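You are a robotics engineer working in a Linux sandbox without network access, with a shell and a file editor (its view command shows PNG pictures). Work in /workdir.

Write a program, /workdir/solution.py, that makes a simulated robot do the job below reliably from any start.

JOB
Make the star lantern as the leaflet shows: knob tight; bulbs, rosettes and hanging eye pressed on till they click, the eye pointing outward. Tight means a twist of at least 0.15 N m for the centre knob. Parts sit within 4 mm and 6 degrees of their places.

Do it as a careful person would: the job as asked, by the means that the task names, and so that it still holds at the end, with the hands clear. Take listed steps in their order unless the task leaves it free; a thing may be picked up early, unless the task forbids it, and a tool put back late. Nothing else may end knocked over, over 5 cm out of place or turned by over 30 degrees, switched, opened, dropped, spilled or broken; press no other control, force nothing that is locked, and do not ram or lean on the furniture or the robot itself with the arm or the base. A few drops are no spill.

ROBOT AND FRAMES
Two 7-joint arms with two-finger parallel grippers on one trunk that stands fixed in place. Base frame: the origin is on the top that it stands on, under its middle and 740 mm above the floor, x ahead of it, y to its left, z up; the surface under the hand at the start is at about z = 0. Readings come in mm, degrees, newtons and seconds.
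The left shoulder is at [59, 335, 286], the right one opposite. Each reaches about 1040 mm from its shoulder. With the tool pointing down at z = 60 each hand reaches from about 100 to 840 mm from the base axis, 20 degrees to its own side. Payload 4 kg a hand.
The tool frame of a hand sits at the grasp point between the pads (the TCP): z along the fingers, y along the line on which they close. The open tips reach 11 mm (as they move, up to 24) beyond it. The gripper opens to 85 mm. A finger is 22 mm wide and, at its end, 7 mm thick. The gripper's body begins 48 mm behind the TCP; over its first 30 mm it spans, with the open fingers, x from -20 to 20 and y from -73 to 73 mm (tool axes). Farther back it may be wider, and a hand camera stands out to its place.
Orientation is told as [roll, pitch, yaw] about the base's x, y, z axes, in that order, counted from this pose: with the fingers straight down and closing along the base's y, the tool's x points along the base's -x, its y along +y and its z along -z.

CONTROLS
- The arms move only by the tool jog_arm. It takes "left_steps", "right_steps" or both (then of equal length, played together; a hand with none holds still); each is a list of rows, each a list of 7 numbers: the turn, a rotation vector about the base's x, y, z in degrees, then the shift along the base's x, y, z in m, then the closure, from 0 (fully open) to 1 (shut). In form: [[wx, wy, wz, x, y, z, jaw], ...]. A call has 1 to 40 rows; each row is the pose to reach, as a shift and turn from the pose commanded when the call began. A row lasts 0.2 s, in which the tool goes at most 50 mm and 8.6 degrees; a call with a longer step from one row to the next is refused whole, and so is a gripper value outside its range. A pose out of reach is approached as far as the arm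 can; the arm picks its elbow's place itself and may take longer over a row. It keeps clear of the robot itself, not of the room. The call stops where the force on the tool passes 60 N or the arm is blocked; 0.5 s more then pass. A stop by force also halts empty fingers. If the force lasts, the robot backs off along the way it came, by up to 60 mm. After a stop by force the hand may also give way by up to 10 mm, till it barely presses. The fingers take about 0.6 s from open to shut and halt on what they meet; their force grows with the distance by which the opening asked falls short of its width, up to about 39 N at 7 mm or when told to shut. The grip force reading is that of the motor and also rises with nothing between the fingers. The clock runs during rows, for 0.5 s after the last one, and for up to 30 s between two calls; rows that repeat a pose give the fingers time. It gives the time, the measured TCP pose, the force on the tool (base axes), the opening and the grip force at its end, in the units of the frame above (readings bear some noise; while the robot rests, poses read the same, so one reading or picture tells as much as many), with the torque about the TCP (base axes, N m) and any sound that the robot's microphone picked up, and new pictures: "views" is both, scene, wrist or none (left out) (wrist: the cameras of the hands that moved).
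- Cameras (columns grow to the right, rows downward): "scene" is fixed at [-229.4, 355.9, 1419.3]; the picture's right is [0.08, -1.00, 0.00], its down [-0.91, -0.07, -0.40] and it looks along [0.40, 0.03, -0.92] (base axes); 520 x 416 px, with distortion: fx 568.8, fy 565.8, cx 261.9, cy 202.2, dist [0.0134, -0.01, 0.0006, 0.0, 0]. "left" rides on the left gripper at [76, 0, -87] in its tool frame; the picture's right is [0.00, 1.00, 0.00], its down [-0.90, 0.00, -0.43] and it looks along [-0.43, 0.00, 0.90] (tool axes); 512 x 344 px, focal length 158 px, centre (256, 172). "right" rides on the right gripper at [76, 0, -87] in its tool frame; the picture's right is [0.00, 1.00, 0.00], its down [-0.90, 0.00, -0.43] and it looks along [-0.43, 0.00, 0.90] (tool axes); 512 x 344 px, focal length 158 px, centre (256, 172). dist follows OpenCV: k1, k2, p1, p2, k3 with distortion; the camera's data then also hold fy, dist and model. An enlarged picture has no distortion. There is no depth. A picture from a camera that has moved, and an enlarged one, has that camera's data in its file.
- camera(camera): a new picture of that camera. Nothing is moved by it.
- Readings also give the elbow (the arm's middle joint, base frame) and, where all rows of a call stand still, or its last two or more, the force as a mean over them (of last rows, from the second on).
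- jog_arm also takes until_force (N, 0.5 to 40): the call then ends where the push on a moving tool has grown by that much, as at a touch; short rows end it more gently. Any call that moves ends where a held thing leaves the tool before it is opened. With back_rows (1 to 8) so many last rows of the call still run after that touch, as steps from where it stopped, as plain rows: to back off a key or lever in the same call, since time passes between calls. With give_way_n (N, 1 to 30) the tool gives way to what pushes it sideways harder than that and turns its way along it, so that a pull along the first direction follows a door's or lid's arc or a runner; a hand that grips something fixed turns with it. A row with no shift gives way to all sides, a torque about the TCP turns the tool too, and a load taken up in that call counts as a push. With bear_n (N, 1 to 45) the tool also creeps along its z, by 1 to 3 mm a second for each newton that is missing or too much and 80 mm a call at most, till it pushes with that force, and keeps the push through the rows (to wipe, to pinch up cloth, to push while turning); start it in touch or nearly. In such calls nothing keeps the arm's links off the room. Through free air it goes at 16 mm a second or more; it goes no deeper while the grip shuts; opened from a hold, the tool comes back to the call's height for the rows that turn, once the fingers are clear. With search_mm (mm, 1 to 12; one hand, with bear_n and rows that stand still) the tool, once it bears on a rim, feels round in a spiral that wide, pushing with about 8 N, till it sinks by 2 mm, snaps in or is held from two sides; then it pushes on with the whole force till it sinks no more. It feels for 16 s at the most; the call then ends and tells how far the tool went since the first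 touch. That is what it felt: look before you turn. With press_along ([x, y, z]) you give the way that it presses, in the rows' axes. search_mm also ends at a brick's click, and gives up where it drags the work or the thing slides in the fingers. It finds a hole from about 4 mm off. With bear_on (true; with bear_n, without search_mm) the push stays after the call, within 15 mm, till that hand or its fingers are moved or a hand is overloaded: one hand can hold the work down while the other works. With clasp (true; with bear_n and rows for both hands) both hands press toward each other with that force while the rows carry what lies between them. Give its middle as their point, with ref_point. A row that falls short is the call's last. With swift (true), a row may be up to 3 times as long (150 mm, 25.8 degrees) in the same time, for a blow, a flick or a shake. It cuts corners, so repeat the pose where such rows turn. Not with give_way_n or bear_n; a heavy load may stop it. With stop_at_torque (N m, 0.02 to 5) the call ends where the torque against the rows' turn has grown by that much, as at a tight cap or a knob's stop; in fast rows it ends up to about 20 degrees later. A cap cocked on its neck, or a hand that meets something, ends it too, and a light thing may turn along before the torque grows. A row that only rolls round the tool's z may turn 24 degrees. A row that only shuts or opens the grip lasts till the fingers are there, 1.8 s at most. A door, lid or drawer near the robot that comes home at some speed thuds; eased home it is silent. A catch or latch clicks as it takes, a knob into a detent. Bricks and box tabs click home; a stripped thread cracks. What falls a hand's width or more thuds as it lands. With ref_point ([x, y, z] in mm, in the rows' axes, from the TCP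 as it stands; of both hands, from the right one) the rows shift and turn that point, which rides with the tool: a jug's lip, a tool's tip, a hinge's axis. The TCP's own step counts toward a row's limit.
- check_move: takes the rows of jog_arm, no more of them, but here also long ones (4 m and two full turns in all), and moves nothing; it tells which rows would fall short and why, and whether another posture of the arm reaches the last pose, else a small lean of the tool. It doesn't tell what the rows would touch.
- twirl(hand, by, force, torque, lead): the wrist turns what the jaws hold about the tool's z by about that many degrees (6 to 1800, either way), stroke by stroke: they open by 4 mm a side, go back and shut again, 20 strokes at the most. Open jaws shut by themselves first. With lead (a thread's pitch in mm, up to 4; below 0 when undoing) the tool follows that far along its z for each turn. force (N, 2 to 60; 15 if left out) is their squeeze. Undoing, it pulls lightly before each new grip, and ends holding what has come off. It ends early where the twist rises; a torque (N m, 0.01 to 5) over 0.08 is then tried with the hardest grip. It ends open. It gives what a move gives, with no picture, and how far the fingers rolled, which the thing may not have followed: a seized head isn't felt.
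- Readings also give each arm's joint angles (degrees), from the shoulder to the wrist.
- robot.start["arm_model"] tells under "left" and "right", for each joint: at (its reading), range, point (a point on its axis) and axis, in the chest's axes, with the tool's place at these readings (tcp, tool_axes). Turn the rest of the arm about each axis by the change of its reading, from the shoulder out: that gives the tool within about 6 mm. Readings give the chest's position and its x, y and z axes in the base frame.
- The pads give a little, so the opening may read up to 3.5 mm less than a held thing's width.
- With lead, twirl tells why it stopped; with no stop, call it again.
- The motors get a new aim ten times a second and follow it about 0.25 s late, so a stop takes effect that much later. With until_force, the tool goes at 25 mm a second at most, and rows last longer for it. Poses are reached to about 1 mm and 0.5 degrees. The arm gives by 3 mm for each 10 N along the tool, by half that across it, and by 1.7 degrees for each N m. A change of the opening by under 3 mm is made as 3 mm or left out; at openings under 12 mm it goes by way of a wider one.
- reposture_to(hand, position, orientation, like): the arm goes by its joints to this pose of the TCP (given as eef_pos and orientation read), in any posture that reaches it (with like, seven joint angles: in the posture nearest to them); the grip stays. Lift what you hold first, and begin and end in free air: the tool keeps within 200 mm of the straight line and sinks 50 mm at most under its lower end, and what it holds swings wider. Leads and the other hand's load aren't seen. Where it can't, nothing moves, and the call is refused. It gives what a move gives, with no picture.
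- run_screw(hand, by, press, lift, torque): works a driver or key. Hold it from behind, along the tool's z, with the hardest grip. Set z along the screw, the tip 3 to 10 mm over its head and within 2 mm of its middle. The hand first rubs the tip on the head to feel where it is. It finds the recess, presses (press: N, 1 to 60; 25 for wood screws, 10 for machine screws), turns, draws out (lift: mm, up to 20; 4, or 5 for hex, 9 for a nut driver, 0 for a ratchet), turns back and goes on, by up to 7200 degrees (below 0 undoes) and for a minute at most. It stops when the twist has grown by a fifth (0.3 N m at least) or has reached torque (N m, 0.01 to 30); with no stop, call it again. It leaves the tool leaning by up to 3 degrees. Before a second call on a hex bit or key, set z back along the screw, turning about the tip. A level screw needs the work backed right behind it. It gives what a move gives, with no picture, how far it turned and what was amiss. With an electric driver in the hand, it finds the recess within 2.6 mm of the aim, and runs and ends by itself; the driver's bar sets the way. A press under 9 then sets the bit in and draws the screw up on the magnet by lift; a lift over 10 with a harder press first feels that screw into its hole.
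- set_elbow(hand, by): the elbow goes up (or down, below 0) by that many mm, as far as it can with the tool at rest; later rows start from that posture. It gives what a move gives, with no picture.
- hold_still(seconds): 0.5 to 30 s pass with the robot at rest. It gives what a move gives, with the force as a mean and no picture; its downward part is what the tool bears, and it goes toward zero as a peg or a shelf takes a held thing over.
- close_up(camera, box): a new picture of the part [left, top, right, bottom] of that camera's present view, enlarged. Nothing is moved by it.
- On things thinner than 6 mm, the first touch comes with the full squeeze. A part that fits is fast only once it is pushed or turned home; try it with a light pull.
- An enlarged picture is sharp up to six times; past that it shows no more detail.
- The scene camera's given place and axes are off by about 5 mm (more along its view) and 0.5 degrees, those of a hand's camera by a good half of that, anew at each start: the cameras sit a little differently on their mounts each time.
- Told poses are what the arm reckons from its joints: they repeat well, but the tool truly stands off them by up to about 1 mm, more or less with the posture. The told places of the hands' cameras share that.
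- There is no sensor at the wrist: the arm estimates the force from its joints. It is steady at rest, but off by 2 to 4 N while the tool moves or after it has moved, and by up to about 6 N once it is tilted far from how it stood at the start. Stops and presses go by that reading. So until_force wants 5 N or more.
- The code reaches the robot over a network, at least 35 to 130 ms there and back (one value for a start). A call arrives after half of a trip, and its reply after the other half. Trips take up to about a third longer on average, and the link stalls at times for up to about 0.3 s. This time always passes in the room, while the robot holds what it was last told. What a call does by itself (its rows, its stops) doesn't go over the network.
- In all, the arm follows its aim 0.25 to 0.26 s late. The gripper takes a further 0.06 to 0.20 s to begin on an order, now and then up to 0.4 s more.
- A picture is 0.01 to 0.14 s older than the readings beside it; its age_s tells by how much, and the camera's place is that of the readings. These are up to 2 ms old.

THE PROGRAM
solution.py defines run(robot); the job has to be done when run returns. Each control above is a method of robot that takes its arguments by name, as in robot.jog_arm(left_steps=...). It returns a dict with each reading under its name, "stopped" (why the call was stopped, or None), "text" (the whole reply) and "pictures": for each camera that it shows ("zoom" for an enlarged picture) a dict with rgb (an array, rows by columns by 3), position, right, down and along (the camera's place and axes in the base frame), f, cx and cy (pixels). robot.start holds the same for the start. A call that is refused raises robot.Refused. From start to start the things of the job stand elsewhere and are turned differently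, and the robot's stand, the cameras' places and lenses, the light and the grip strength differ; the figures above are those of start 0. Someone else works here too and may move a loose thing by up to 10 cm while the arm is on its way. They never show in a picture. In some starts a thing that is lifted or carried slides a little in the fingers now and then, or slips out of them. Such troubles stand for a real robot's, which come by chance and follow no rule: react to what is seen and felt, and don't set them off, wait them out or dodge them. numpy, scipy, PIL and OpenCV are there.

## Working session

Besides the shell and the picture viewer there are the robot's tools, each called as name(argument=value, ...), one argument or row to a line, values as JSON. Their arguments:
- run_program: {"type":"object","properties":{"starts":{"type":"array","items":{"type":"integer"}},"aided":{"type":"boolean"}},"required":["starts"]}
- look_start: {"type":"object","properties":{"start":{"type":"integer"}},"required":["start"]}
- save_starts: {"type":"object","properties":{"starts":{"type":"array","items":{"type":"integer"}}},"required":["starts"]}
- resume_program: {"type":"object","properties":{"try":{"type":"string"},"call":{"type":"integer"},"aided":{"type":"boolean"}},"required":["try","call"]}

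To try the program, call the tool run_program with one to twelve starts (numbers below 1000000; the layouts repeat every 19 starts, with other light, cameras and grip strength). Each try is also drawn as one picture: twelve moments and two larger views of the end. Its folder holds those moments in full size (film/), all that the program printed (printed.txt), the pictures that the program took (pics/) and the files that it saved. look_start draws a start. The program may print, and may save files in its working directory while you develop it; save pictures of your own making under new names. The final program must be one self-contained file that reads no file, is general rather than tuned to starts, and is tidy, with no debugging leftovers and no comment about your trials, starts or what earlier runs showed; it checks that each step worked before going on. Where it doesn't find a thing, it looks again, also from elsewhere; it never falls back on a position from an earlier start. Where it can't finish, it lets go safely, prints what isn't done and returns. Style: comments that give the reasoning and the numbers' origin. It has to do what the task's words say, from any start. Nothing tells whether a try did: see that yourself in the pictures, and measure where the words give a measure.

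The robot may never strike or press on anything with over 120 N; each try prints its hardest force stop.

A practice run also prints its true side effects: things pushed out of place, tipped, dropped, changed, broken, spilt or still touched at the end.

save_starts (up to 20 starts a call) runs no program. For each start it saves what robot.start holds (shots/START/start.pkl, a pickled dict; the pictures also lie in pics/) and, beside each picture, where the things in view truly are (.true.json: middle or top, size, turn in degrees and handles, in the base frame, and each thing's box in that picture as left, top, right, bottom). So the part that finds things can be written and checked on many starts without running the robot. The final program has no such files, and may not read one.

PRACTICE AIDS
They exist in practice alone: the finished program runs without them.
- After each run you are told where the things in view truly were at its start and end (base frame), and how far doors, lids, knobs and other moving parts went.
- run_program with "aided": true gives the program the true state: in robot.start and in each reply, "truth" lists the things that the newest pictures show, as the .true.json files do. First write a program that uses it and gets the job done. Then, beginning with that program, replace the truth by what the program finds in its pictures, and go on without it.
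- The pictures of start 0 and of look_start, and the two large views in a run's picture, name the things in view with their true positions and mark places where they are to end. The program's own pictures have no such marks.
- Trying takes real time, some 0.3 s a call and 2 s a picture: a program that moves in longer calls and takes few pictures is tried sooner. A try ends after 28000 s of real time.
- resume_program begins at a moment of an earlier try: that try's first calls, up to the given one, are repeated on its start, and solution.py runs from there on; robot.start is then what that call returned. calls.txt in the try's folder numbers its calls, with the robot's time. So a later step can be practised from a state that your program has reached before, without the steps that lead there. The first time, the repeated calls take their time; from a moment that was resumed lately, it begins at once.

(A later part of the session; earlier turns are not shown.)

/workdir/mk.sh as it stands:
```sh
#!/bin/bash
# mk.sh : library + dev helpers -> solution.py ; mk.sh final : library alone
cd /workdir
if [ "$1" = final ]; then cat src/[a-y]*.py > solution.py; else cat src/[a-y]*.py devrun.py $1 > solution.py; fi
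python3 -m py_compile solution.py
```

```bash
cd /workdir && cat devrun.py && cat ex8.py && cat drop.py && ls runs | tail -5
```

```text
# ---- dev only ----
import pickle as _pk, time as _tm
_lg=open('log.txt','w')
np.set_printoptions(precision=1,suppress=True,linewidth=200)
def P(*a): _lg.write(' '.join(map(str,a))+'\n'); _lg.flush()
_st={'n':0,'job':None,'pic':''}
def print(*a): P('   SAY',f"c{_st['n']}",*a)
class Spy:
    def __init__(s,r): s.r=r; s.start=r.start; s.Refused=r.Refused; s.last=r.start
    def __getattr__(s,name):
        f=getattr(s.r,name)
        def g(**k):
            try: out=f(**k)
            except s.Refused as e: P('   REFUSED',name,k.get('hand'),np.round(k.get('position',0)),np.round(k.get('like',0)),str(e)[:100]); raise
            _st['n']+=1
            for c,p in (out.get('pictures') or {}).items():
                nm=_st['pic']=f"p{_st['n']:04d}"; j=_st['job']
                q={a:b for a,b in p.items()}; q['rgb']=cv2.imencode('.png',p['rgb'])[1]
                q['reply']={a:b for a,b in s.last.items() if a not in('pictures','truth','arm_model')}; q['side']=k['camera']; q['truth']=out.get('truth')
                if j and j.load and q['truth']:
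                    m=j.load.kind.middle(j.load.pose); tr=q['truth']['things'] if isinstance(q['truth'],dict) else q['truth']
                    t=min(tr,key=lambda t:length(t['centre']-m),default=None)
                    if t and length(t['centre']-m)<30: _st['tr']=f" true {t['centre']-m}"
                if j:
                    h=j.hands[k['camera']=='right']; q.update(mount=h.mount,gains=h.gains,frame=j.frame,mounted=[(a.name,b) for a,b in j.mounted],load=j.load and (j.load.kind.name,j.load.held))
                _pk.dump(q,open(nm+'.pkl','wb'))
            if name=='check_move' and 'fall short' in out['text']: P('   short:',out['text'][:230])
            if 'left_eef_pos' in out:
                _st['elb']=min(_st.get('elb',999),out['left_elbow'][2],out['right_elbow'][2])
                s.last=out; sd=k.get('hand') or ('left' if 'left_steps' in k else 'right')
                opt={a:b for a,b in k.items() if not a.endswith('_steps') and a not in('press_along','hand','position','orientation','like')}
                ex=[l for l in out['text'].split('\n') if l and not l.startswith(('time_s','left_','right_','chest ','stopped')) and 'joints allow' not in l]
                if name=='reposture_to': ex.append('REPOS')
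                if name=='reposture_to' and np.abs(np.array(out[sd+'_joint angles'])-k['like']).max()>40: ex.append(f"like {np.round(k['like'])} got {np.round(out[sd+'_joint angles'])}")
                if (opt or out['stopped'] or ex) and not (opt=={'until_force':8} and not out['stopped'] and not ex):
                    j=_st['job']; h=''
                    if j and j.load and _st.get('seat') is not None:
                        j.load.hand.note(out); h=(inverse(j.frame@_st['seat'])@j.load.pose)[:3,3]
                    P(f"   c{_st['n']} t{out['time_s']:.0f}",name[:5],opt,h,'F',out[sd+'_force'],'Mz',out[sd+'_moment'][2],'w',out[sd+'_gripper_width'],out[sd+'_finger_force'],(out['stopped'] or '')[:130].replace('stopped in ','').replace('the force on the tool changed by as much as was asked; the commanded pose now lies on the row','touch').split("'s lin")[0],ex or '')
            return out
        return g
def six(a,b):
    d=inverse(a)@b; return np.r_[d[:3,3],rotation_vector(d)]
import inspect as _in
_fp=fit_pose
def fit_pose(view,shape,guess,pivot,spread,reaches):
    p,s=_fp(view,shape,guess,pivot,spread,reaches); d=inverse(pivot)@p@inverse(guess)@pivot
    if _in.stack()[1].function=='fit': _st['share']=max(s,_st.get('share',0) if _st.get('sp')==_st['pic'] else 0); _st['sp']=_st['pic']; return p,s
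    P('  ',_st['pic'],_in.stack()[1].function,f'{s:.2f}',np.r_[d[:3,3],rotation_vector(d)],_st.pop('tr','')); return p,s
_ff=Workplace.fit_frame
def _fit_frame(s,view):
    a=levelled(s.frame); ok=_ff(s,view); P('  ',_st['pic'],'fit_frame',ok,f"{_st['share']:.2f}",six(a,s.frame),_st.pop('tr','')); return ok
Workplace.fit_frame=_fit_frame
_fa=FallenPart.measure
def _measure(s,seat):
    p,m=_fa(s,seat); kind=s.kind; P('  ',_st['pic'],'ANYWAY',f'{m:.2f}',s.point,kind.middle(p),f'tilt {kind.tilt(p):.0f} head {heading(p):.0f} low {carry(p,kind.corners)[:,2].min():.1f}'); return p,m
FallenPart.measure=_measure
_rp=rescue_plan
def rescue_plan(table,hands,kind,pose):
    p=_rp(table,hands,kind,pose); h=p.hand; b=hand_balls(p.pinch.width+SPREAD)
    f=lambda T:f'lean {lean_of(T):.0f} str {h.strain(T):.2f} intr {table.intrusion(T,b):.2f}'
    P(f'   plan {p.cost:.2f}',h.side,f'RESCUE{kind.pinches.index(p.pinch)} {p.goal[:2,3]} tilt {kind.tilt(p.goal):.0f}','|',f(p.start@p.grip),'|',f(p.goal@p.grip)); return p
_re=Workplace.reach
def _reach(s,hand,goal,opening=None):
    t=s.robot.last['time_s']; ok=_re(s,hand,goal,opening); q=hand.postures(goal)[0]; dev=np.abs(q-hand.joints).max(1).min()
    if not ok or dev>45: P('   reach',ok,hand.side,goal[:3,3].round(),f'lean {lean_of(goal):.0f} dev {dev:.0f}',hand.joints.round())
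    return ok
Workplace.reach=_reach
_wo=way_over
def way_over(table,hand,goal,joints,balls):
    w=_wo(table,hand,goal,joints,balls); i=table.intrusion(w,balls).max()
    if i>.6 or (_st['job'].load and w[:,2,3].max()>150): P(f"   way c{_st['n']} z {w[:,2,3].max():.0f} intr {i:.2f} str {hand.strain(w).max():.2f}",hand.aim[:3,3].round(),goal[:3,3].round())
    return w
_fo=fit_outlines
def fit_outlines(views,*a):
    x,s=_fo(views,*a)
    if len(views)>3: P('   calib',len(views),f'{s:.2f}',np.round(x,2).tolist())
    return x,s
_lo=locate
def locate(view,kind,point,radius):
    p,s=_lo(view,kind,point,radius)
    if _in.stack()[1].function!='sightings': P('  ',_st['pic'],'locate',point[:2],f'{s:.2f}',kind.middle(p)[:2])
    return p,s
_cp=choose_plan
def choose_plan(table,hands,kind,pose,frame,seat):
    p=_cp(table,hands,kind,pose,frame,seat); h=p.hand; b=hand_balls(p.pinch.width+SPREAD)
    f=lambda T:f'lean {lean_of(T):.0f} str {h.strain(T):.2f} intr {table.intrusion(T,b):.2f}'
    P(f'   plan {p.cost:.2f}',h.side,'direct' if p.direct else f'RELAY{kind.pinches.index(p.pinch)} {p.goal[:2,3]}','|',f(p.start@p.grip),'|',f(p.goal@p.grip)); return p
_fs=freeing_slide
def freeing_slide(table,frame,kind,pose,slid):
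    s=_fs(table,frame,kind,pose,slid)
    if s is not None: P('   slide?',s,'part',carry(inverse(frame),kind.middle(pose)))
    return s
_gc=Job.grip_centre
def _grip_centre(s,w):
    o=_gc(s,w); P('   CENTRE',w,o[0].side,o[2],o[0].width); return o
Job.grip_centre=_grip_centre
_mo=Job.mount
def _mount(s,kind,seat):
    if _st['n']>_st.get('cap',1800): raise SystemExit
    _st['seat']=None; P(f"== {len(s.mounted)} {kind.name} c{_st['n']} t{s.robot.last['time_s']:.0f} frame",s.frame[:2,3],f'{heading(s.frame):.1f}')
    _pk.dump(dict(frame=s.frame,mounted=[(KINDS.index(k),q) for k,q in s.mounted],loose=[s.loose[k] for k in KINDS],hands=[(h.mount,h.gains,h.parked,h.jaw,h.aim) for h in s.hands],table=(np.packbits(s.table.bare),np.packbits(s.table.foreign),cv2.imencode('.png',s.table.tall.astype(np.uint16))[1])),open(f"state{_st['n']}.pk",'wb'))
    return _mo(s,kind,seat)
Job.mount=_mount
_ins=Job.insert
def _insert(s,seat): _st['seat']=seat; return _ins(s,seat)
Job.insert=_insert
_run=run
def run(robot):
    import os
    global Job
    spy=Spy(robot); J=Job
    if 'arm_model' not in robot.start:
        d,n=open('/workdir/resume.txt').read().split(); now=robot.start
        spy.start=_pk.load(open(f"/workdir/shots/{int(d.split('start')[1])%19}/start.pkl",'rb')); spy.last=now; _st['n']=int(n)
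        q=_pk.load(open(f'/workdir/runs/{d}/state{n}.pk','rb')); j=J(spy); _st['job']=j
        j.frame=q['frame']; j.mounted=[(KINDS[k],p) for k,p in q['mounted']]; j.loose=dict(zip(KINDS,q['loose']))
        for h,v in zip(j.hands,q['hands']): h.note(now); h.mount,h.gains,h.parked,h.jaw,h.aim=v
        t=j.table; t.bare,t.foreign=(np.unpackbits(b)[:t.bare.size].reshape(t.bare.shape)>0 for b in q['table'][:2]); t.tall=cv2.imdecode(q['table'][2],-1).astype(float); j.restack()
        j.prepare=lambda:None
    else:
        j=J(spy); _st['job']=j
    Job=lambda r:j
    try: _run(spy)
    except SystemExit: pass
    finally: P('END',len(j.mounted),f"c{_st['n']} t{spy.last['time_s']:.0f}",'frame',j.frame[:2,3],f'{heading(j.frame):.1f}','cpu',round(_tm.process_time()),'elbow',_st.get('elb'))

def _screw(s,kind):
    opening=kind.pinches[0].width+SPREAD
    hand,home,there=s.grip_centre(kind.pinches[0].width)
    if not there: return False
    while THREAD-90-s.knob_turned>30:
        s.knob_turned+=hand.twirl(min(470,THREAD-90-s.knob_turned)); hand.set_opening(opening); hand.move(home,rest=1)
    _ff(s,hand.look()); P('X start',s.knob_turned,heading(s.frame))
    def sweep(tag,grip=True,down=0,**o):
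        if grip: hand.open_to(0)
        if o: hand.press(o['bear_n'],rows=2)
        if down: hand.move(shift(z=-down)@hand.aim,rest=1)
        base=hand.aim; f0=s.frame; y0=hand.pose; rows=[]
        for i in range(9):
            if i: hand.move((hand.aim@turn(z=5)) if o else base@turn(z=5*i),swing=2.5,rest=3,**o)
            ok=_ff(s,hand.look()) if grip else True
            rows.append((abs(heading(inverse(y0)@hand.pose)),-heading(inverse(f0)@s.frame) if ok else np.nan,hand.width,hand.reply[hand.side+'_moment'][2],hand.force[2],hand.pose[2,3]-home[2,3]))
        r=np.array(rows); P('X',tag,'grip',hand.reply[hand.side+'_finger_force'],'hand',r[-1,0].round(),'fr',r[:,1].round().tolist(),'w',r[:,2].tolist(),'Mz',r[:,3].tolist(),'Fz',r[:,4].mean().round(1),'z',r[[0,-1],5].round(1))
        hand.open_to(opening)
        return -heading(inverse(f0)@s.frame)
    def back():
        nonlocal home
        home=home.copy(); home[:2,3]=s.frame[:2,3]; hand.move(home,rest=1)
    sweep('air',False); back()
    for k in range(8):
        t=sweep('free'); back()
        if t>15: break
    for rep in range(2):
        for tag,o in (('air',dict(grip=False)),('free',{}),('down1',dict(down=1))):
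            sweep(tag,**o); back()
    for n in (5,10,10,20,20):
        sweep(f'bear{n}',bear_n=n); back()
    sweep('free'); back(); sweep('air',False); back()
    hand.rise(); raise SystemExit
Job.screw_tight=_screw

# ---- dev only: fault injection ----
import random as _rn
_st['cap']=2000
_tk0=Job.take
def _take(s,kind,plan):
    _st['drop']=None; _tk0(s,kind,plan); i=len(s.mounted)
    if 'rng' not in _st: _st['rng']=_rn.Random(int(abs(s.frame[0,3]*1e4)))
    g=_st['rng']; again=_st.get('dropped')==i
    p=0.1 if again else PD.get(kind.name,PD['point'])
    if plan.direct and g.random()<p:
        _st['drop']=(carry(plan.goal,[0,0,kind.mouth+20]),g.uniform(3,30) if g.random()<.4 else g.uniform(30,200))
PD=dict(point=.25,bulb=.35,flower=.7,knob=.8,rosette=.3,eye=.7)
Job.take=_take
_pl0=Hand.play
def _play(h,poses,**o):
    j=_st['job']; d=_st.get('drop')
    if d and j.load and j.load.hand is h and not o:
        for i,p in enumerate(poses):
            if length((p@j.load.held)[:3,3]-d[0])<d[1]:
                _st['drop']=None; _st['dropped']=len(j.mounted)
                if i:
                    r=_pl0(h,poses[:i])
                    if r['stopped']: return r
                h.set_opening(h.width+9); _pl0(h,[p,p]); P('   DROP',j.load.kind.name,carry(inverse(j.frame),j.load.kind.middle(j.load.pose)))
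                h.jaw=1.0; r=_pl0(h,[h.aim]*3); h.resync(); return dict(r,stopped='left the tool')
    return _pl0(h,poses,**o)
Hand.play=_play
class _Over(Exception): pass
_fd0=Job.find
def _find(s,kind):
    if _st['n']-_st['n0']>330: raise _Over
    return _fd0(s,kind)
Job.find=_find
_ps0=Job.persist
def _persist(s,what,step,*a):
    _st['n0']=_st['n']
    try: ok=_ps0(s,what,step,*a)
    except _Over: ok=False
    if len(a)==2:
        if _st.get('dropped')==len(s.mounted)-ok or not ok: P('   RESULT',what,'ok' if ok else 'GAVEUP',_st['n']-_st['n0'])
        if not ok:
            s.mounted.append(a); s.placed=None; s.restack()
            for h in s.hands: h.shunned.clear()
        return True
    return ok
Job.persist=_persist
024_start125
024_start126
024_start127
024_start128
024_start129
```

```bash
cd /workdir && cat src/a_head.py src/b_geom.py src/e_hand.py
```

```text
"""Builds the star lantern.

The leaflet's order: the yellow point on the spoke with the red tab, the red points beside it, the
green points, five bulbs, the flower, the knob, five rosettes, the hanging eye.

The hand cameras map the table. Each part is then looked at from close by, taken with a grip that
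the arm can also hold at the part's seat, measured in the fingers, and set in by feel. What is
moved, slides or falls on the way is sought anew and tried again.
"""
import contextlib
import itertools
import math
from dataclasses import dataclass
from functools import cached_property

import cv2
import numpy as np
from scipy import ndimage
from scipy.spatial import ConvexHull
from scipy.spatial.transform import Rotation


class Setback(Exception):
    """A step didn't work and has to be tried again."""


# ---------------------------------------------------------------------------------------------
# Poses: 4 x 4 matrices, millimetres and degrees.
# ---------------------------------------------------------------------------------------------

def shift(x=0.0, y=0.0, z=0.0):
    pose = np.eye(4)
    pose[:3, 3] = x, y, z
    return pose


def turn(x=0.0, y=0.0, z=0.0):
    """The turn by the rotation vector (x, y, z)."""
    pose = np.eye(4)
    pose[:3, :3] = Rotation.from_rotvec([x, y, z], degrees=True).as_matrix()
    return pose


def nudge(six):
    """A shift (first three numbers) and a turn (last three) in one."""
    return shift(*six[:3]) @ turn(*six[3:6])


def inverse(pose):
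    return np.linalg.inv(pose)


def carry(pose, points):
    return np.asarray(points, float) @ pose[:3, :3].T + pose[:3, 3]


def flat_pose(x, y, yaw=0.0, z=0.0):
    return shift(x, y, z) @ turn(z=yaw)


def heading(pose, axis=0):
    """Where an axis of the pose points, seen from above."""
    return math.degrees(math.atan2(pose[1, axis], pose[0, axis]))


def levelled(pose, z=0.0):
    return flat_pose(*pose[:2, 3], heading(pose), z)


def at_height(pose, z):
    return shift(z=z - pose[2, 3]) @ pose


def rotation_vector(pose):
    return Rotation.from_matrix(pose[:3, :3]).as_rotvec(degrees=True)


def wrap(angle):
    return (angle + 180.0) % 360.0 - 180.0


def length(vector):
    return float(np.linalg.norm(vector))


def dot(a, b):
    return (a * b).sum(-1)


def unit(vectors):
    return vectors / np.maximum(np.linalg.norm(vectors, axis=-1, keepdims=True), 1e-9)


def apart(a, b):
    """The level distance between two poses."""
    return length(a[:2, 3] - b[:2, 3])



# ---------------------------------------------------------------------------------------------
# The hands
# ---------------------------------------------------------------------------------------------

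# The tool with its fingers straight down at yaw 0.
DOWN = np.diag([-1.0, 1.0, -1.0, 1.0])
FULL_OPENING = 85.0
# At this lean of the tool its camera looks straight down.
CAMERA_LEAN = 25.0
# How far the elbow may be swung from upright, about the line from shoulder to wrist.
SWIVELS = np.array([0.0, 20.0, -20.0, 40.0, -40.0])


def spin(axis, radians):
    """The matrices that turn by these angles about the y (1) or z (2) axis."""
    vectors = np.ravel(radians)[:, None] * np.eye(3)[axis]
    return Rotation.from_rotvec(vectors).as_matrix().reshape(*np.shape(radians), 3, 3)


def roll_bend_roll(turns):
    """The angles about z, y and z again that make up these rotation matrices."""
    return np.degrees(np.stack([np.arctan2(turns[..., 1, 2], turns[..., 0, 2]),
                                np.arccos(np.clip(turns[..., 2, 2], -1, 1)),
                                np.arctan2(turns[..., 2, 1], -turns[..., 2, 0])], -1))


def tool_at(position, yaw, lean=0.0):
    """A tool pose. The camera is on the side opposite to `yaw`; lean > 0 tips that side up."""
    return shift(*position) @ turn(z=yaw) @ turn(y=lean) @ DOWN


def straight(start, goal, step, swing):
    """Poses from start to goal, at most `step` mm and `swing` degrees apart."""
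    way, spin = goal[:3, 3] - start[:3, 3], rotation_vector(goal @ inverse(start))
    count = max(1, math.ceil(length(way) / step), math.ceil(length(spin) / swing))
    poses = []
    for part in np.arange(1, count + 1) / count:
        pose = turn(*spin * part) @ start
        pose[:3, 3] = start[:3, 3] + way * part
        poses.append(pose)
    return poses


class Hand:
    def __init__(self, robot, side):
        self.robot, self.side = robot, side
        self.jaw = 0.0
        self.mount = np.eye(4)
        self.parked = False
        self.shunned = []
        self.clicked = False
        self.note(robot.start)
        self.aim, self.trust = self.pose, 3
        self.lens = robot.start["pictures"][side]
        first = View(self.lens, self.mount, np.ones(3), self.fingers())
        self.camera, self.gains = inverse(self.pose) @ first.told, table_gains(first)
        model = robot.start["arm_model"][side]
        points, axes = np.array(model["point"]), np.array(model["axis"])
        self.shoulder = points[1] + robot.start["chest position"]
        links = np.diff([points[1], points[3], points[5], model["tcp"]], axis=0)
        self.upper, self.fore, self.wrist = np.linalg.norm(links, axis=1)
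        self.limits = np.array(model["range"])[:, 1]
        # The two arms count their rolling joints in opposite senses.
        self.senses = np.ones(7)
        self.senses[::2] = np.sign(dot(axes[::2], np.vstack([[0, 0, 1], links])))

    def note(self, reply):
        self.reply = reply
        self.clicked |= "heard: snap" in reply["text"]
        self.pose = shift(*reply[self.side + "_eef_pos"])
        angles = Rotation.from_euler("xyz", reply[self.side + "_orientation"], degrees=True)
        self.pose[:3, :3] = angles.as_matrix() @ DOWN[:3, :3]
        self.force = np.array(reply[self.side + "_force"], float)
        self.width = float(reply[self.side + "_gripper_width"])
        self.joints = np.array(reply[self.side + "_joint angles"], float)
        return reply

    def rows(self, poses):
        return [[*map(float, rotation_vector(pose @ inverse(self.aim))),
                 *map(float, (pose[:3, 3] - self.aim[:3, 3]) / 1000), self.jaw] for pose in poses]

    def resync(self):
        self.aim, self.trust = self.pose, 0

    def play(self, poses, **options):
        """Runs through the poses, one a row."""
        for first in range(0, len(poses), 40):
            batch = poses[first:first + 40]
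            reply = self.note(self.robot.jog_arm(**{self.side + "_steps": self.rows(batch)}, **options))
            self.aim = batch[-1]
            if reply["stopped"] or "bear_n" in options:
                self.resync()
                return reply
        # The tool stops some 0.3 mm off its aim, by chance. Correcting each such error would double
        # it, so the aim is only drawn toward the readings by an average over the last few.
        off = inverse(self.aim) @ self.pose
        error = np.concatenate([off[:3, 3], rotation_vector(off)])
        if np.abs(error).max() > 2.5:
            self.resync()
        else:
            self.aim = self.aim @ nudge(error / min(self.trust + 1.5, 7))
            self.trust += 1
        return reply

    def move(self, *goals, step=40.0, swing=8.0, rest=0, **options):
        poses, start = [], self.aim
        for goal in goals:
            poses += straight(start, goal, step, swing)
            start = goal
        return self.play(poses + [start] * rest, **options)

    def follow(self, way, step):
        """Goes along closely spaced poses, skipping as many of them as a row's length allows."""
        marks = [self.aim]
        for pose, following in zip(way, way[1:]):
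            if len(straight(marks[-1], following, step, 8.0)) > 1:
                marks.append(pose)
        return self.move(*marks[1:], way[-1], step=step)

    def can_follow(self, poses):
        return "fall short" not in self.robot.check_move(**{self.side + "_steps": self.rows(poses)})["text"]

    def set_opening(self, width):
        """The fingers follow during the next move."""
        self.jaw = float(np.clip(1 - width / FULL_OPENING, 0, 1))

    def open_to(self, width):
        self.set_opening(width)
        return self.play([self.aim])

    def descend(self, goal, step):
        """False if something is in the way. A jolt can pass for a touch, so the first stop doesn't count."""
        for _ in range(2):
            self.move(goal, step=step, rest=1, until_force=8)
            if self.pose[2, 3] < goal[2, 3] + 2.5:
                return True
        return False

    def rise(self):
        return self.move(shift(z=35) @ self.aim, step=12, rest=1)

    def twirl(self, angle):
        """Screws on what is between the fingers, with its lead of 1 mm. Gives the angle that they rolled."""
        reply = self.note(self.robot.twirl(hand=self.side, by=angle, lead=1.0))
        self.resync()
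        return reply["fingers rolled"]

    def press(self, force, rows=4, **options):
        """Pushes straight down, however the tool leans."""
        return self.play([self.aim] * rows, bear_n=force, press_along=[0, 0, -1], **options)

    def station(self, bearing, distance, twist, height):
        """A pose from which the camera looks straight down; the angles count outward."""
        outward = math.copysign(1, self.shoulder[1])
        x, y, _ = self.shoulder + carry(turn(z=bearing * outward), [distance, 0, 0])
        return tool_at((x, y, height), (bearing + twist) * outward + 180, CAMERA_LEAN)

    def pose_at(self, joints):
        """The tool's pose for these joint angles, to about a centimetre."""
        pose = shift(*self.shoulder)
        for k, link in enumerate((self.upper, self.fore, self.wrist)):
            roll, bend = (joints * self.senses)[2 * k:2 * k + 2]
            pose = pose @ turn(z=roll) @ turn(y=bend) @ shift(z=link)
        return pose @ turn(z=joints[6] * self.senses[6] + 180)

    def postures(self, poses):
        """Joint angles for each of the poses and SWIVELS (last index but one), and their strains.

        A strain is 0 for an easy posture, 1 and over for one that the arm can't be trusted to reach.
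        """
        poses = poses[..., None, :, :]
        line = poses[..., :3, 3] - self.wrist * poses[..., :3, 2] - self.shoulder
        span = np.linalg.norm(line, axis=-1)
        elbow = np.arccos(np.clip((span ** 2 - self.upper ** 2 - self.fore ** 2) / (2 * self.upper * self.fore), -1, 1))
        raised = np.arctan2(self.fore * np.sin(elbow), self.upper + self.fore * np.cos(elbow))
        upper_arm = (spin(2, np.arctan2(line[..., 1], line[..., 0])) @ spin(1, np.arccos(line[..., 2] / span))
                     @ spin(2, np.radians(SWIVELS)) @ spin(1, -raised))
        wrist = np.swapaxes(upper_arm @ spin(1, elbow), -1, -2) @ (poses[..., :3, :3] * [-1, -1, 1])
        shoulder, wrist = roll_bend_roll(upper_arm), roll_bend_roll(wrist)
        # Bending the other way gives the same turn; the upper arm does so rather than roll over.
        shoulder = np.where(np.abs(shoulder[..., 2:]) > 90, wrap(shoulder * [1, -1, 1] + [180, 0, 180]), shoulder)
        joints = np.insert(np.concatenate([shoulder, wrist], -1), 3, np.degrees(elbow), -1)
        near_limit = (1 - (self.limits - np.abs(joints) - 5) / 20).max(-1)
        stretched = (span + 60 - self.upper - self.fore) / 50
        # Rather than straighten its wrist or bend it outward, the arm swings its elbow down, which
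        # might then strike something.
        wrist_out = np.maximum(1 - wrist[..., 1] / 25, (np.abs(wrist[..., 0]) - 75) / 40)
        # An upright elbow and a last joint near its middle make for short ways between poses.
        awkward = (SWIVELS / 100) ** 2 + np.abs(joints[..., 6]) / 1500
        return joints * self.senses, np.maximum(np.maximum(near_limit, stretched), wrist_out).clip(0) + awkward

    def strain(self, poses):
        return self.postures(poses)[1].min(-1)

    def swing_to(self, goal, joints):
        """Goes to the pose by the joints, which unlike rows can't wind the arm against its stops."""
        angles = Rotation.from_matrix(goal[:3, :3] @ DOWN[:3, :3]).as_euler("xyz", degrees=True)
        reply = self.note(self.robot.reposture_to(hand=self.side, position=goal[:3, 3].tolist(),
                                                  orientation=angles.tolist(), like=joints.tolist()))
        self.aim, self.trust = (self.pose, 0) if reply["stopped"] else (goal, 3)
        return reply

    def fingers(self):
        return [carry(self.pose, body) for body in finger_bodies(self.width)]

    def look(self, point=None, span=None, hidden=()):
        """A picture; with a point, enlarged so that `span` mm round it fill its height."""
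        height, width = self.lens["rgb"].shape[:2]
        if point is None:
            picture = self.robot.camera(camera=self.side)["pictures"][self.side]
        else:
            seen = carry(inverse(self.pose @ self.camera @ self.mount), point)
            scale = self.lens["f"] / max(seen[2], 1.0)
            box = np.array([width, height]) / np.clip(height / (span * scale), 1.05, 6.0)
            middle = np.array([self.lens["cx"], self.lens["cy"]]) + seen[:2] * scale
            corner = np.clip(middle - box / 2, 0, [width, height] - box)
            edges = [int(v) for v in (*corner, *(corner + box))]
            picture = self.robot.close_up(camera=self.side, box=edges)["pictures"]["zoom"]
        return View(picture, self.mount, self.gains, [*hidden, *self.fingers()])
```

```bash
cd /workdir && sed -i "s/_st.get('cap',1800)/_st.get('cap',2600)/" devrun.py && sed -i "s/_st\['cap'\]=2000/_st['cap']=2800/; s/>330: raise _Over/>(330+300*(kind is CENTRE_KNOB)): raise _Over/" drop.py && ./mk.sh
```

```text
(no output)
```

run_program(
  starts=[130,131,132,133],
  aided=true,
)

```text
start 130: the program ran to its end; ended at 1579 s after 1129 calls; force stops 0; side effects: none; picture: runs/025_start130/film.png
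truly, at the start (base frame, mm): yellow star point middle [274.0, 180.0, 11.0], turned -164.0 degrees; red star point middle [512.0, 206.0, 11.0], turned -88.0 degrees; green star point middle [628.0, 347.0, 11.0], turned -102.0 degrees; green star point middle [413.0, 207.0, 11.0], turned -93.0 degrees; red star point middle [404.0, 366.0, 11.0], turned -141.0 degrees; centre flower middle [450.0, -257.0, 7.0], turned -122.0 degrees; fairy bulb middle [149.0, -149.0, 9.0], turned 4.0 degrees; fairy bulb middle [235.0, -252.0, 9.0], turned -58.0 degrees; fairy bulb middle [560.0, -339.0, 9.0], turned -99.0 degrees; fairy bulb middle [527.0, -464.0, 9.0], turned 141.0 degrees; fairy bulb middle [418.0, -343.0, 9.0], turned 71.0 degrees; white rosette middle [537.0, -277.0, 11.0], turned -10.0 degrees; white rosette middle [416.0, -406.0, 11.0], turned 49.0 degrees; white rosette middle [153.0, -258.0, 11.0], turned 152.0 degrees; white rosette middle [193.0, -79.0, 11.0], turned -158.0 degrees; white rosette middle [583.0, -414.0, 11.0], turned -77.0 degrees
truly, at the end (base frame, mm): yellow star point middle [473.0, -40.0, 18.0], turned -1.0 degrees; red star point middle [418.0, 37.0, 18.0], turned 72.0 degrees; green star point middle [327.0, -86.0, 18.0], turned -144.0 degrees; green star point middle [328.0, 8.0, 18.0], turned 144.0 degrees; red star point middle [417.0, -116.0, 18.0], turned -72.0 degrees; centre flower middle [393.0, -40.0, 23.0], turned 89.0 degrees; fairy bulb middle [412.0, 17.0, 26.0], turned 71.0 degrees; fairy bulb middle [344.0, -74.0, 26.0], turned 62.0 degrees; fairy bulb middle [453.0, -40.0, 26.0], turned -140.0 degrees; fairy bulb middle [411.0, -97.0, 26.0], turned -39.0 degrees; fairy bulb middle [345.0, -4.0, 26.0], turned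 143.0 degrees; white rosette middle [510.0, -127.0, 19.0], turned -10.0 degrees; white rosette middle [512.0, 45.0, 19.0], turned 165.0 degrees; white rosette middle [347.0, -178.0, 19.0], turned 87.0 degrees; white rosette middle [247.0, -38.0, 19.0], turned -138.0 degrees; white rosette middle [350.0, 100.0, 19.0], turned -1.0 degrees

start 131: the program ran to its end; ended at 1965 s after 1372 calls; force stops 0; side effects: none; picture: runs/025_start131/film.png
truly, at the start (base frame, mm): yellow star point middle [164.0, 185.0, 11.0], turned -157.0 degrees; red star point middle [520.0, 207.0, 11.0], turned -90.0 degrees; green star point middle [486.0, 365.0, 11.0], turned 89.0 degrees; green star point middle [363.0, 208.0, 11.0], turned -102.0 degrees; red star point middle [364.0, 364.0, 11.0], turned 42.0 degrees; centre flower middle [565.0, -275.0, 7.0], turned -90.0 degrees; fairy bulb middle [417.0, -358.0, 9.0], turned -152.0 degrees; fairy bulb middle [556.0, -412.0, 9.0], turned 99.0 degrees; fairy bulb middle [240.0, -470.0, 9.0], turned -14.0 degrees; fairy bulb middle [419.0, -307.0, 9.0], turned -153.0 degrees; fairy bulb middle [199.0, -170.0, 9.0], turned -49.0 degrees; white rosette middle [628.0, -393.0, 11.0], turned -130.0 degrees; white rosette middle [267.0, -249.0, 11.0], turned 81.0 degrees; white rosette middle [420.0, -246.0, 11.0], turned 32.0 degrees; white rosette middle [462.0, -454.0, 11.0], turned 110.0 degrees; white rosette middle [171.0, -331.0, 11.0], turned 115.0 degrees
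truly, at the end (base frame, mm): yellow star point middle [470.0, -43.0, 18.0], turned -1.0 degrees; red star point middle [416.0, 34.0, 18.0], turned 71.0 degrees; green star point middle [326.0, 8.0, 18.0], turned 143.0 degrees; green star point middle [322.0, -86.0, 18.0], turned -148.0 degrees; red star point middle [413.0, -118.0, 18.0], turned -73.0 degrees; centre flower middle [390.0, -42.0, 23.0], turned -20.0 degrees; fairy bulb middle [342.0, -5.0, 26.0], turned 8.0 degrees; fairy bulb middle [450.0, -43.0, 26.0], turned 27.0 degrees; fairy bulb middle [340.0, -75.0, 26.0], turned 143.0 degrees; fairy bulb middle [407.0, -99.0, 26.0], turned 139.0 degrees; fairy bulb middle [410.0, 15.0, 26.0], turned -93.0 degrees; white rosette middle [505.0, -130.0, 19.0], turned -104.0 degrees; white rosette middle [348.0, 99.0, 19.0], turned 93.0 degrees; white rosette middle [510.0, 41.0, 19.0], turned 98.0 degrees; white rosette middle [244.0, -37.0, 19.0], turned 70.0 degrees; white rosette middle [341.0, -179.0, 19.0], turned 95.0 degrees

start 132: the program ran to its end; ended at 1441 s after 1041 calls; force stops 0; side effects: none; picture: runs/025_start132/film.png
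truly, at the start (base frame, mm): yellow star point middle [148.0, 597.0, 11.0], turned 157.0 degrees; red star point middle [616.0, 619.0, 11.0], turned 95.0 degrees; green star point middle [476.0, 630.0, 11.0], turned -124.0 degrees; green star point middle [398.0, 482.0, 11.0], turned 162.0 degrees; red star point middle [316.0, 650.0, 11.0], turned -90.0 degrees; centre flower middle [642.0, -157.0, 7.0], turned 162.0 degrees; fairy bulb middle [176.0, 54.0, 9.0], turned -169.0 degrees; fairy bulb middle [452.0, -42.0, 9.0], turned -145.0 degrees; fairy bulb middle [641.0, 56.0, 9.0], turned 21.0 degrees; fairy bulb middle [474.0, -146.0, 9.0], turned 172.0 degrees; fairy bulb middle [402.0, 33.0, 9.0], turned 11.0 degrees; white rosette middle [574.0, -47.0, 11.0], turned 52.0 degrees; white rosette middle [264.0, -113.0, 11.0], turned -91.0 degrees; white rosette middle [216.0, -12.0, 11.0], turned 89.0 degrees; white rosette middle [468.0, 52.0, 11.0], turned -165.0 degrees; white rosette middle [584.0, 23.0, 11.0], turned -170.0 degrees
truly, at the end (base frame, mm): yellow star point middle [471.0, 258.0, 18.0], turned -1.0 degrees; red star point middle [415.0, 183.0, 18.0], turned -73.0 degrees; green star point middle [326.0, 213.0, 18.0], turned -144.0 degrees; green star point middle [327.0, 307.0, 18.0], turned 143.0 degrees; red star point middle [417.0, 335.0, 18.0], turned 71.0 degrees; centre flower middle [391.0, 259.0, 23.0], turned -162.0 degrees; fairy bulb middle [342.0, 225.0, 26.0], turned 5.0 degrees; fairy bulb middle [409.0, 202.0, 26.0], turned -73.0 degrees; fairy bulb middle [451.0, 259.0, 26.0], turned 178.0 degrees; fairy bulb middle [410.0, 316.0, 26.0], turned 72.0 degrees; white rosette middle [344.0, 121.0, 19.0], turned 46.0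 degrees; white rosette middle [508.0, 172.0, 19.0], turned -37.0 degrees; white rosette middle [510.0, 344.0, 19.0], turned -129.0 degrees; centre knob middle [391.0, 259.0, 39.0], turned 7.0 degrees; hanging eye middle [568.0, 257.0, 16.0], turned -91.0 degrees; purple cake cup middle [275.0, -770.0, 19.0], turned 51.0 degrees

start 133: the program ran to its end; ended at 1732 s after 1215 calls; force stops 0; side effects: none; picture: runs/025_start133/film.png
truly, at the start (base frame, mm): yellow star point middle [160.0, 596.0, 11.0], turned 123.0 degrees; red star point middle [568.0, 645.0, 11.0], turned -14.0 degrees; green star point middle [462.0, 764.0, 11.0], turned -10.0 degrees; green star point middle [385.0, 603.0, 11.0], turned -57.0 degrees; red star point middle [256.0, 752.0, 11.0], turned 161.0 degrees; centre flower middle [584.0, 117.0, 7.0], turned -88.0 degrees; fairy bulb middle [110.0, 127.0, 9.0], turned 109.0 degrees; fairy bulb middle [370.0, -64.0, 9.0], turned 78.0 degrees; fairy bulb middle [510.0, 167.0, 9.0], turned 125.0 degrees; fairy bulb middle [201.0, 178.0, 9.0], turned -122.0 degrees; fairy bulb middle [619.0, -81.0, 9.0], turned 15.0 degrees; white rosette middle [663.0, -23.0, 11.0], turned 117.0 degrees; white rosette middle [702.0, 42.0, 11.0], turned -178.0 degrees; white rosette middle [149.0, -5.0, 11.0], turned 4.0 degrees; white rosette middle [431.0, -31.0, 11.0], turned 28.0 degrees; white rosette middle [504.0, 77.0, 11.0], turned -70.0 degrees
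truly, at the end (base frame, mm): yellow star point middle [462.0, 352.0, 18.0], turned -1.0 degrees; red star point middle [407.0, 430.0, 18.0], turned 72.0 degrees; green star point middle [314.0, 308.0, 18.0], turned -146.0 degrees; green star point middle [317.0, 403.0, 18.0], turned 142.0 degrees; red star point middle [405.0, 277.0, 18.0], turned -72.0 degrees; centre flower middle [381.0, 353.0, 23.0], turned -55.0 degrees; fairy bulb middle [331.0, 319.0, 26.0], turned 2.0 degrees; fairy bulb middle [401.0, 410.0, 26.0], turned -17.0 degrees; fairy bulb middle [398.0, 296.0, 26.0], turned -58.0 degrees; fairy bulb middle [441.0, 352.0, 26.0], turned -12.0 degrees; fairy bulb middle [333.0, 390.0, 26.0], turned 41.0 degrees; white rosette middle [333.0, 216.0, 19.0], turned 156.0 degrees; white rosette middle [339.0, 493.0, 19.0], turned -10.0 degrees; white rosette middle [235.0, 357.0, 19.0], turned -120.0 degrees; white rosette middle [501.0, 437.0, 19.0], turned 78.0 degrees; white rosette middle [497.0, 265.0, 19.0], turned -50.0 degrees
```

```bash
cd /workdir; for s in 130 131 132 133; do echo "--- $s"; grep -E "SAY|END|^== 1[0-3] " runs/025_start$s/log.txt | cut -c1-160; done; cat seg; W=130 ./seg 025_start130 11 "CENTRE|twirl|fit_frame|heard" | head -30
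```

```text
--- 130
   SAY c187 red point: it has been moved
   SAY c370 bulb: the arm couldn't reach
== 10 flower c550 t822 frame [395.6 -39. ] -0.0
== 11 knob c579 t866 frame [394.4 -39.3] 0.0
== 12 rosette c899 t1278 frame [394.1 -37.1] -0.4
== 13 rosette c926 t1320 frame [392.4 -39.3] -0.3
END 18 c1123 t1579 frame [390.7 -39.3] -0.2 cpu 53 elbow 398.0
--- 131
   SAY c467 bulb: it slipped in the fingers
   SAY c638 bulb: it isn't on its seat
== 10 flower c751 t1140 frame [392.  -41.5] -0.7
== 11 knob c779 t1176 frame [391.  -42.3] -1.0
== 12 rosette c1093 t1590 frame [391.1 -42.1] -1.5
== 13 rosette c1134 t1634 frame [389.9 -44.8] -1.1
   SAY c1316 eye: it slipped in the fingers
END 18 c1372 t1965 frame [388.1 -40.5] -1.7 cpu 99 elbow 384.8
--- 132
   SAY c190 red point: it has been moved
== 10 flower c462 t654 frame [395.3 261.3] 0.3
== 11 knob c492 t694 frame [393.3 262.2] -0.3
== 12 rosette c813 t1111 frame [392.7 259.9] -0.1
== 13 rosette c841 t1144 frame [391.  258.2] -0.2
END 18 c1038 t1441 frame [388.7 260. ] -0.7 cpu 52 elbow 416.9
--- 133
   SAY c131 yellow point: it slipped in the fingers
   SAY c328 green point: it has been moved
== 10 flower c657 t962 frame [385.3 357.4] -0.9
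== 11 knob c684 t996 frame [383.7 356.3] -0.6
== 12 rosette c994 t1403 frame [382.2 355.8] -1.5
== 13 rosette c1021 t1438 frame [380.6 354.5] -2.0
END 18 c1214 t1732 frame [379.1 354. ] -1.4 cpu 70 elbow 337.1
#!/bin/bash
# seg RUN STEP [pattern] : the log of one step
awk -v s="$2" '/^== /{on=($2==s)} on' runs/$1/log.txt | grep -v "REPOS" | grep -E "${3:-.}" | sed 's/  */ /g' | cut -c1-${W:-170}
 p0608 fit_frame True 0.93 [-0.7 0.8 0.8 0.2 0. 0.2] 
 c613 t930 twirl {'by': 240, 'lead': 1.0} [-1.3 1.1 4.9] F [1.8, 0.7, -1.9] Mz 0.03 w 40.9 0.1 ['fingers rolled: 240.0', 'strokes:
 p0619 fit_frame True 0.94 [ 0.5 0.5 0.5 0.1 0.1 -0.1] 
 CENTRE 26.9 right True 25.5
 p0899 fit_frame True 1.00 [-0.2 0.9 -0.2 0. 0. -0.6] 
```

```bash
cd /workdir && for s in 130 131 132 133; do echo "--- $s"; ./seg 025_start$s 11 "bear_n" | tail -14 | sed -E 's/.*(c[0-9]+) .*F \[(.*)\] Mz ([-0-9.]+) w ([0-9.]+) ([0-9.]+).*/\1 Mz \3 w \4 f \5/' | tr '\n' ';'; echo; done; grep -c "heard: snap" runs/025_start13*/log.txt; grep -h "heard" runs/025_start13*/log.txt | grep -o "heard[^']*" | sort | uniq -c; ls runs/025_start130 | grep -v pkl | grep -v state; cat runs/025_start130/printed.txt | head
```

```text
--- 130
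c871 Mz 0.12 w 25.5 f 22.8;c872 Mz 0.1 w 25.5 f 22.5;c873 Mz 0.01 w 25.5 f 23.2;c874 Mz 0.02 w 25.5 f 22.7;c879 Mz 0.08 w 25.5 f 22.9;c880 Mz 0.08 w 25.5 f 22.9;c881 Mz 0.06 w 25.5 f 22.7;c882 Mz 0.19 w 25.5 f 23.7;c883 Mz 0.26 w 25.5 f 22.6;c884 Mz 0.27 w 25.5 f 22.8;c885 Mz 0.3 w 25.5 f 22.7;c886 Mz 0.36 w 26.4 f 22.4;c891 Mz 0.26 w 25.5 f 22.9;c892 Mz 0.27 w 26.7 f 22.3;
--- 131
c1065 Mz -0.01 w 25.5 f 23.1;c1070 Mz 0.0 w 26.5 f 22.5;c1071 Mz 0.01 w 25.5 f 22.2;c1072 Mz 0.02 w 25.5 f 23.0;c1073 Mz 0.11 w 25.5 f 22.8;c1074 Mz 0.17 w 25.5 f 22.3;c1075 Mz 0.19 w 25.5 f 23.0;c1076 Mz 0.22 w 26.0 f 23.0;c1077 Mz 0.24 w 26.8 f 22.5;c1082 Mz -0.07 w 26.5 f 22.8;c1083 Mz 0.08 w 26.8 f 22.7;c1084 Mz 0.11 w 25.5 f 22.7;c1085 Mz 0.22 w 26.0 f 22.3;c1086 Mz 0.15 w 26.8 f 22.7;
--- 132
c785 Mz 0.05 w 25.6 f 24.0;c786 Mz 0.1 w 25.6 f 24.4;c787 Mz 0.17 w 25.6 f 24.9;c788 Mz 0.03 w 25.6 f 24.7;c789 Mz 0.12 w 25.6 f 25.2;c794 Mz -0.04 w 26.2 f 24.9;c795 Mz 0.28 w 25.6 f 24.8;c796 Mz 0.21 w 25.6 f 25.0;c797 Mz 0.2 w 25.6 f 25.2;c798 Mz 0.4 w 26.2 f 25.2;c799 Mz 0.17 w 26.9 f 24.4;c804 Mz -0.06 w 25.6 f 24.8;c805 Mz 0.32 w 25.9 f 24.5;c806 Mz 0.16 w 26.9 f 25.2;
--- 133
c966 Mz 0.24 w 25.5 f 21.7;c967 Mz 0.08 w 25.5 f 21.6;c968 Mz 0.13 w 25.5 f 22.3;c969 Mz 0.36 w 25.5 f 22.1;c970 Mz 0.27 w 25.5 f 22.0;c975 Mz 0.11 w 26.5 f 21.8;c976 Mz 0.23 w 25.5 f 21.2;c977 Mz 0.43 w 25.5 f 21.8;c978 Mz 0.27 w 26.5 f 21.3;c983 Mz 0.18 w 26.5 f 22.0;c984 Mz 0.29 w 26.8 f 21.9;c985 Mz 0.24 w 25.5 f 21.7;c986 Mz 0.54 w 26.0 f 21.8;c987 Mz 0.29 w 26.8 f 21.6;
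runs/025_start130/log.txt:11
runs/025_start131/log.txt:11
runs/025_start132/log.txt:11
runs/025_start133/log.txt:11
     44 heard: snap
calls.txt
film
film.png
log.txt
pics
printed.txt
solution.py
```

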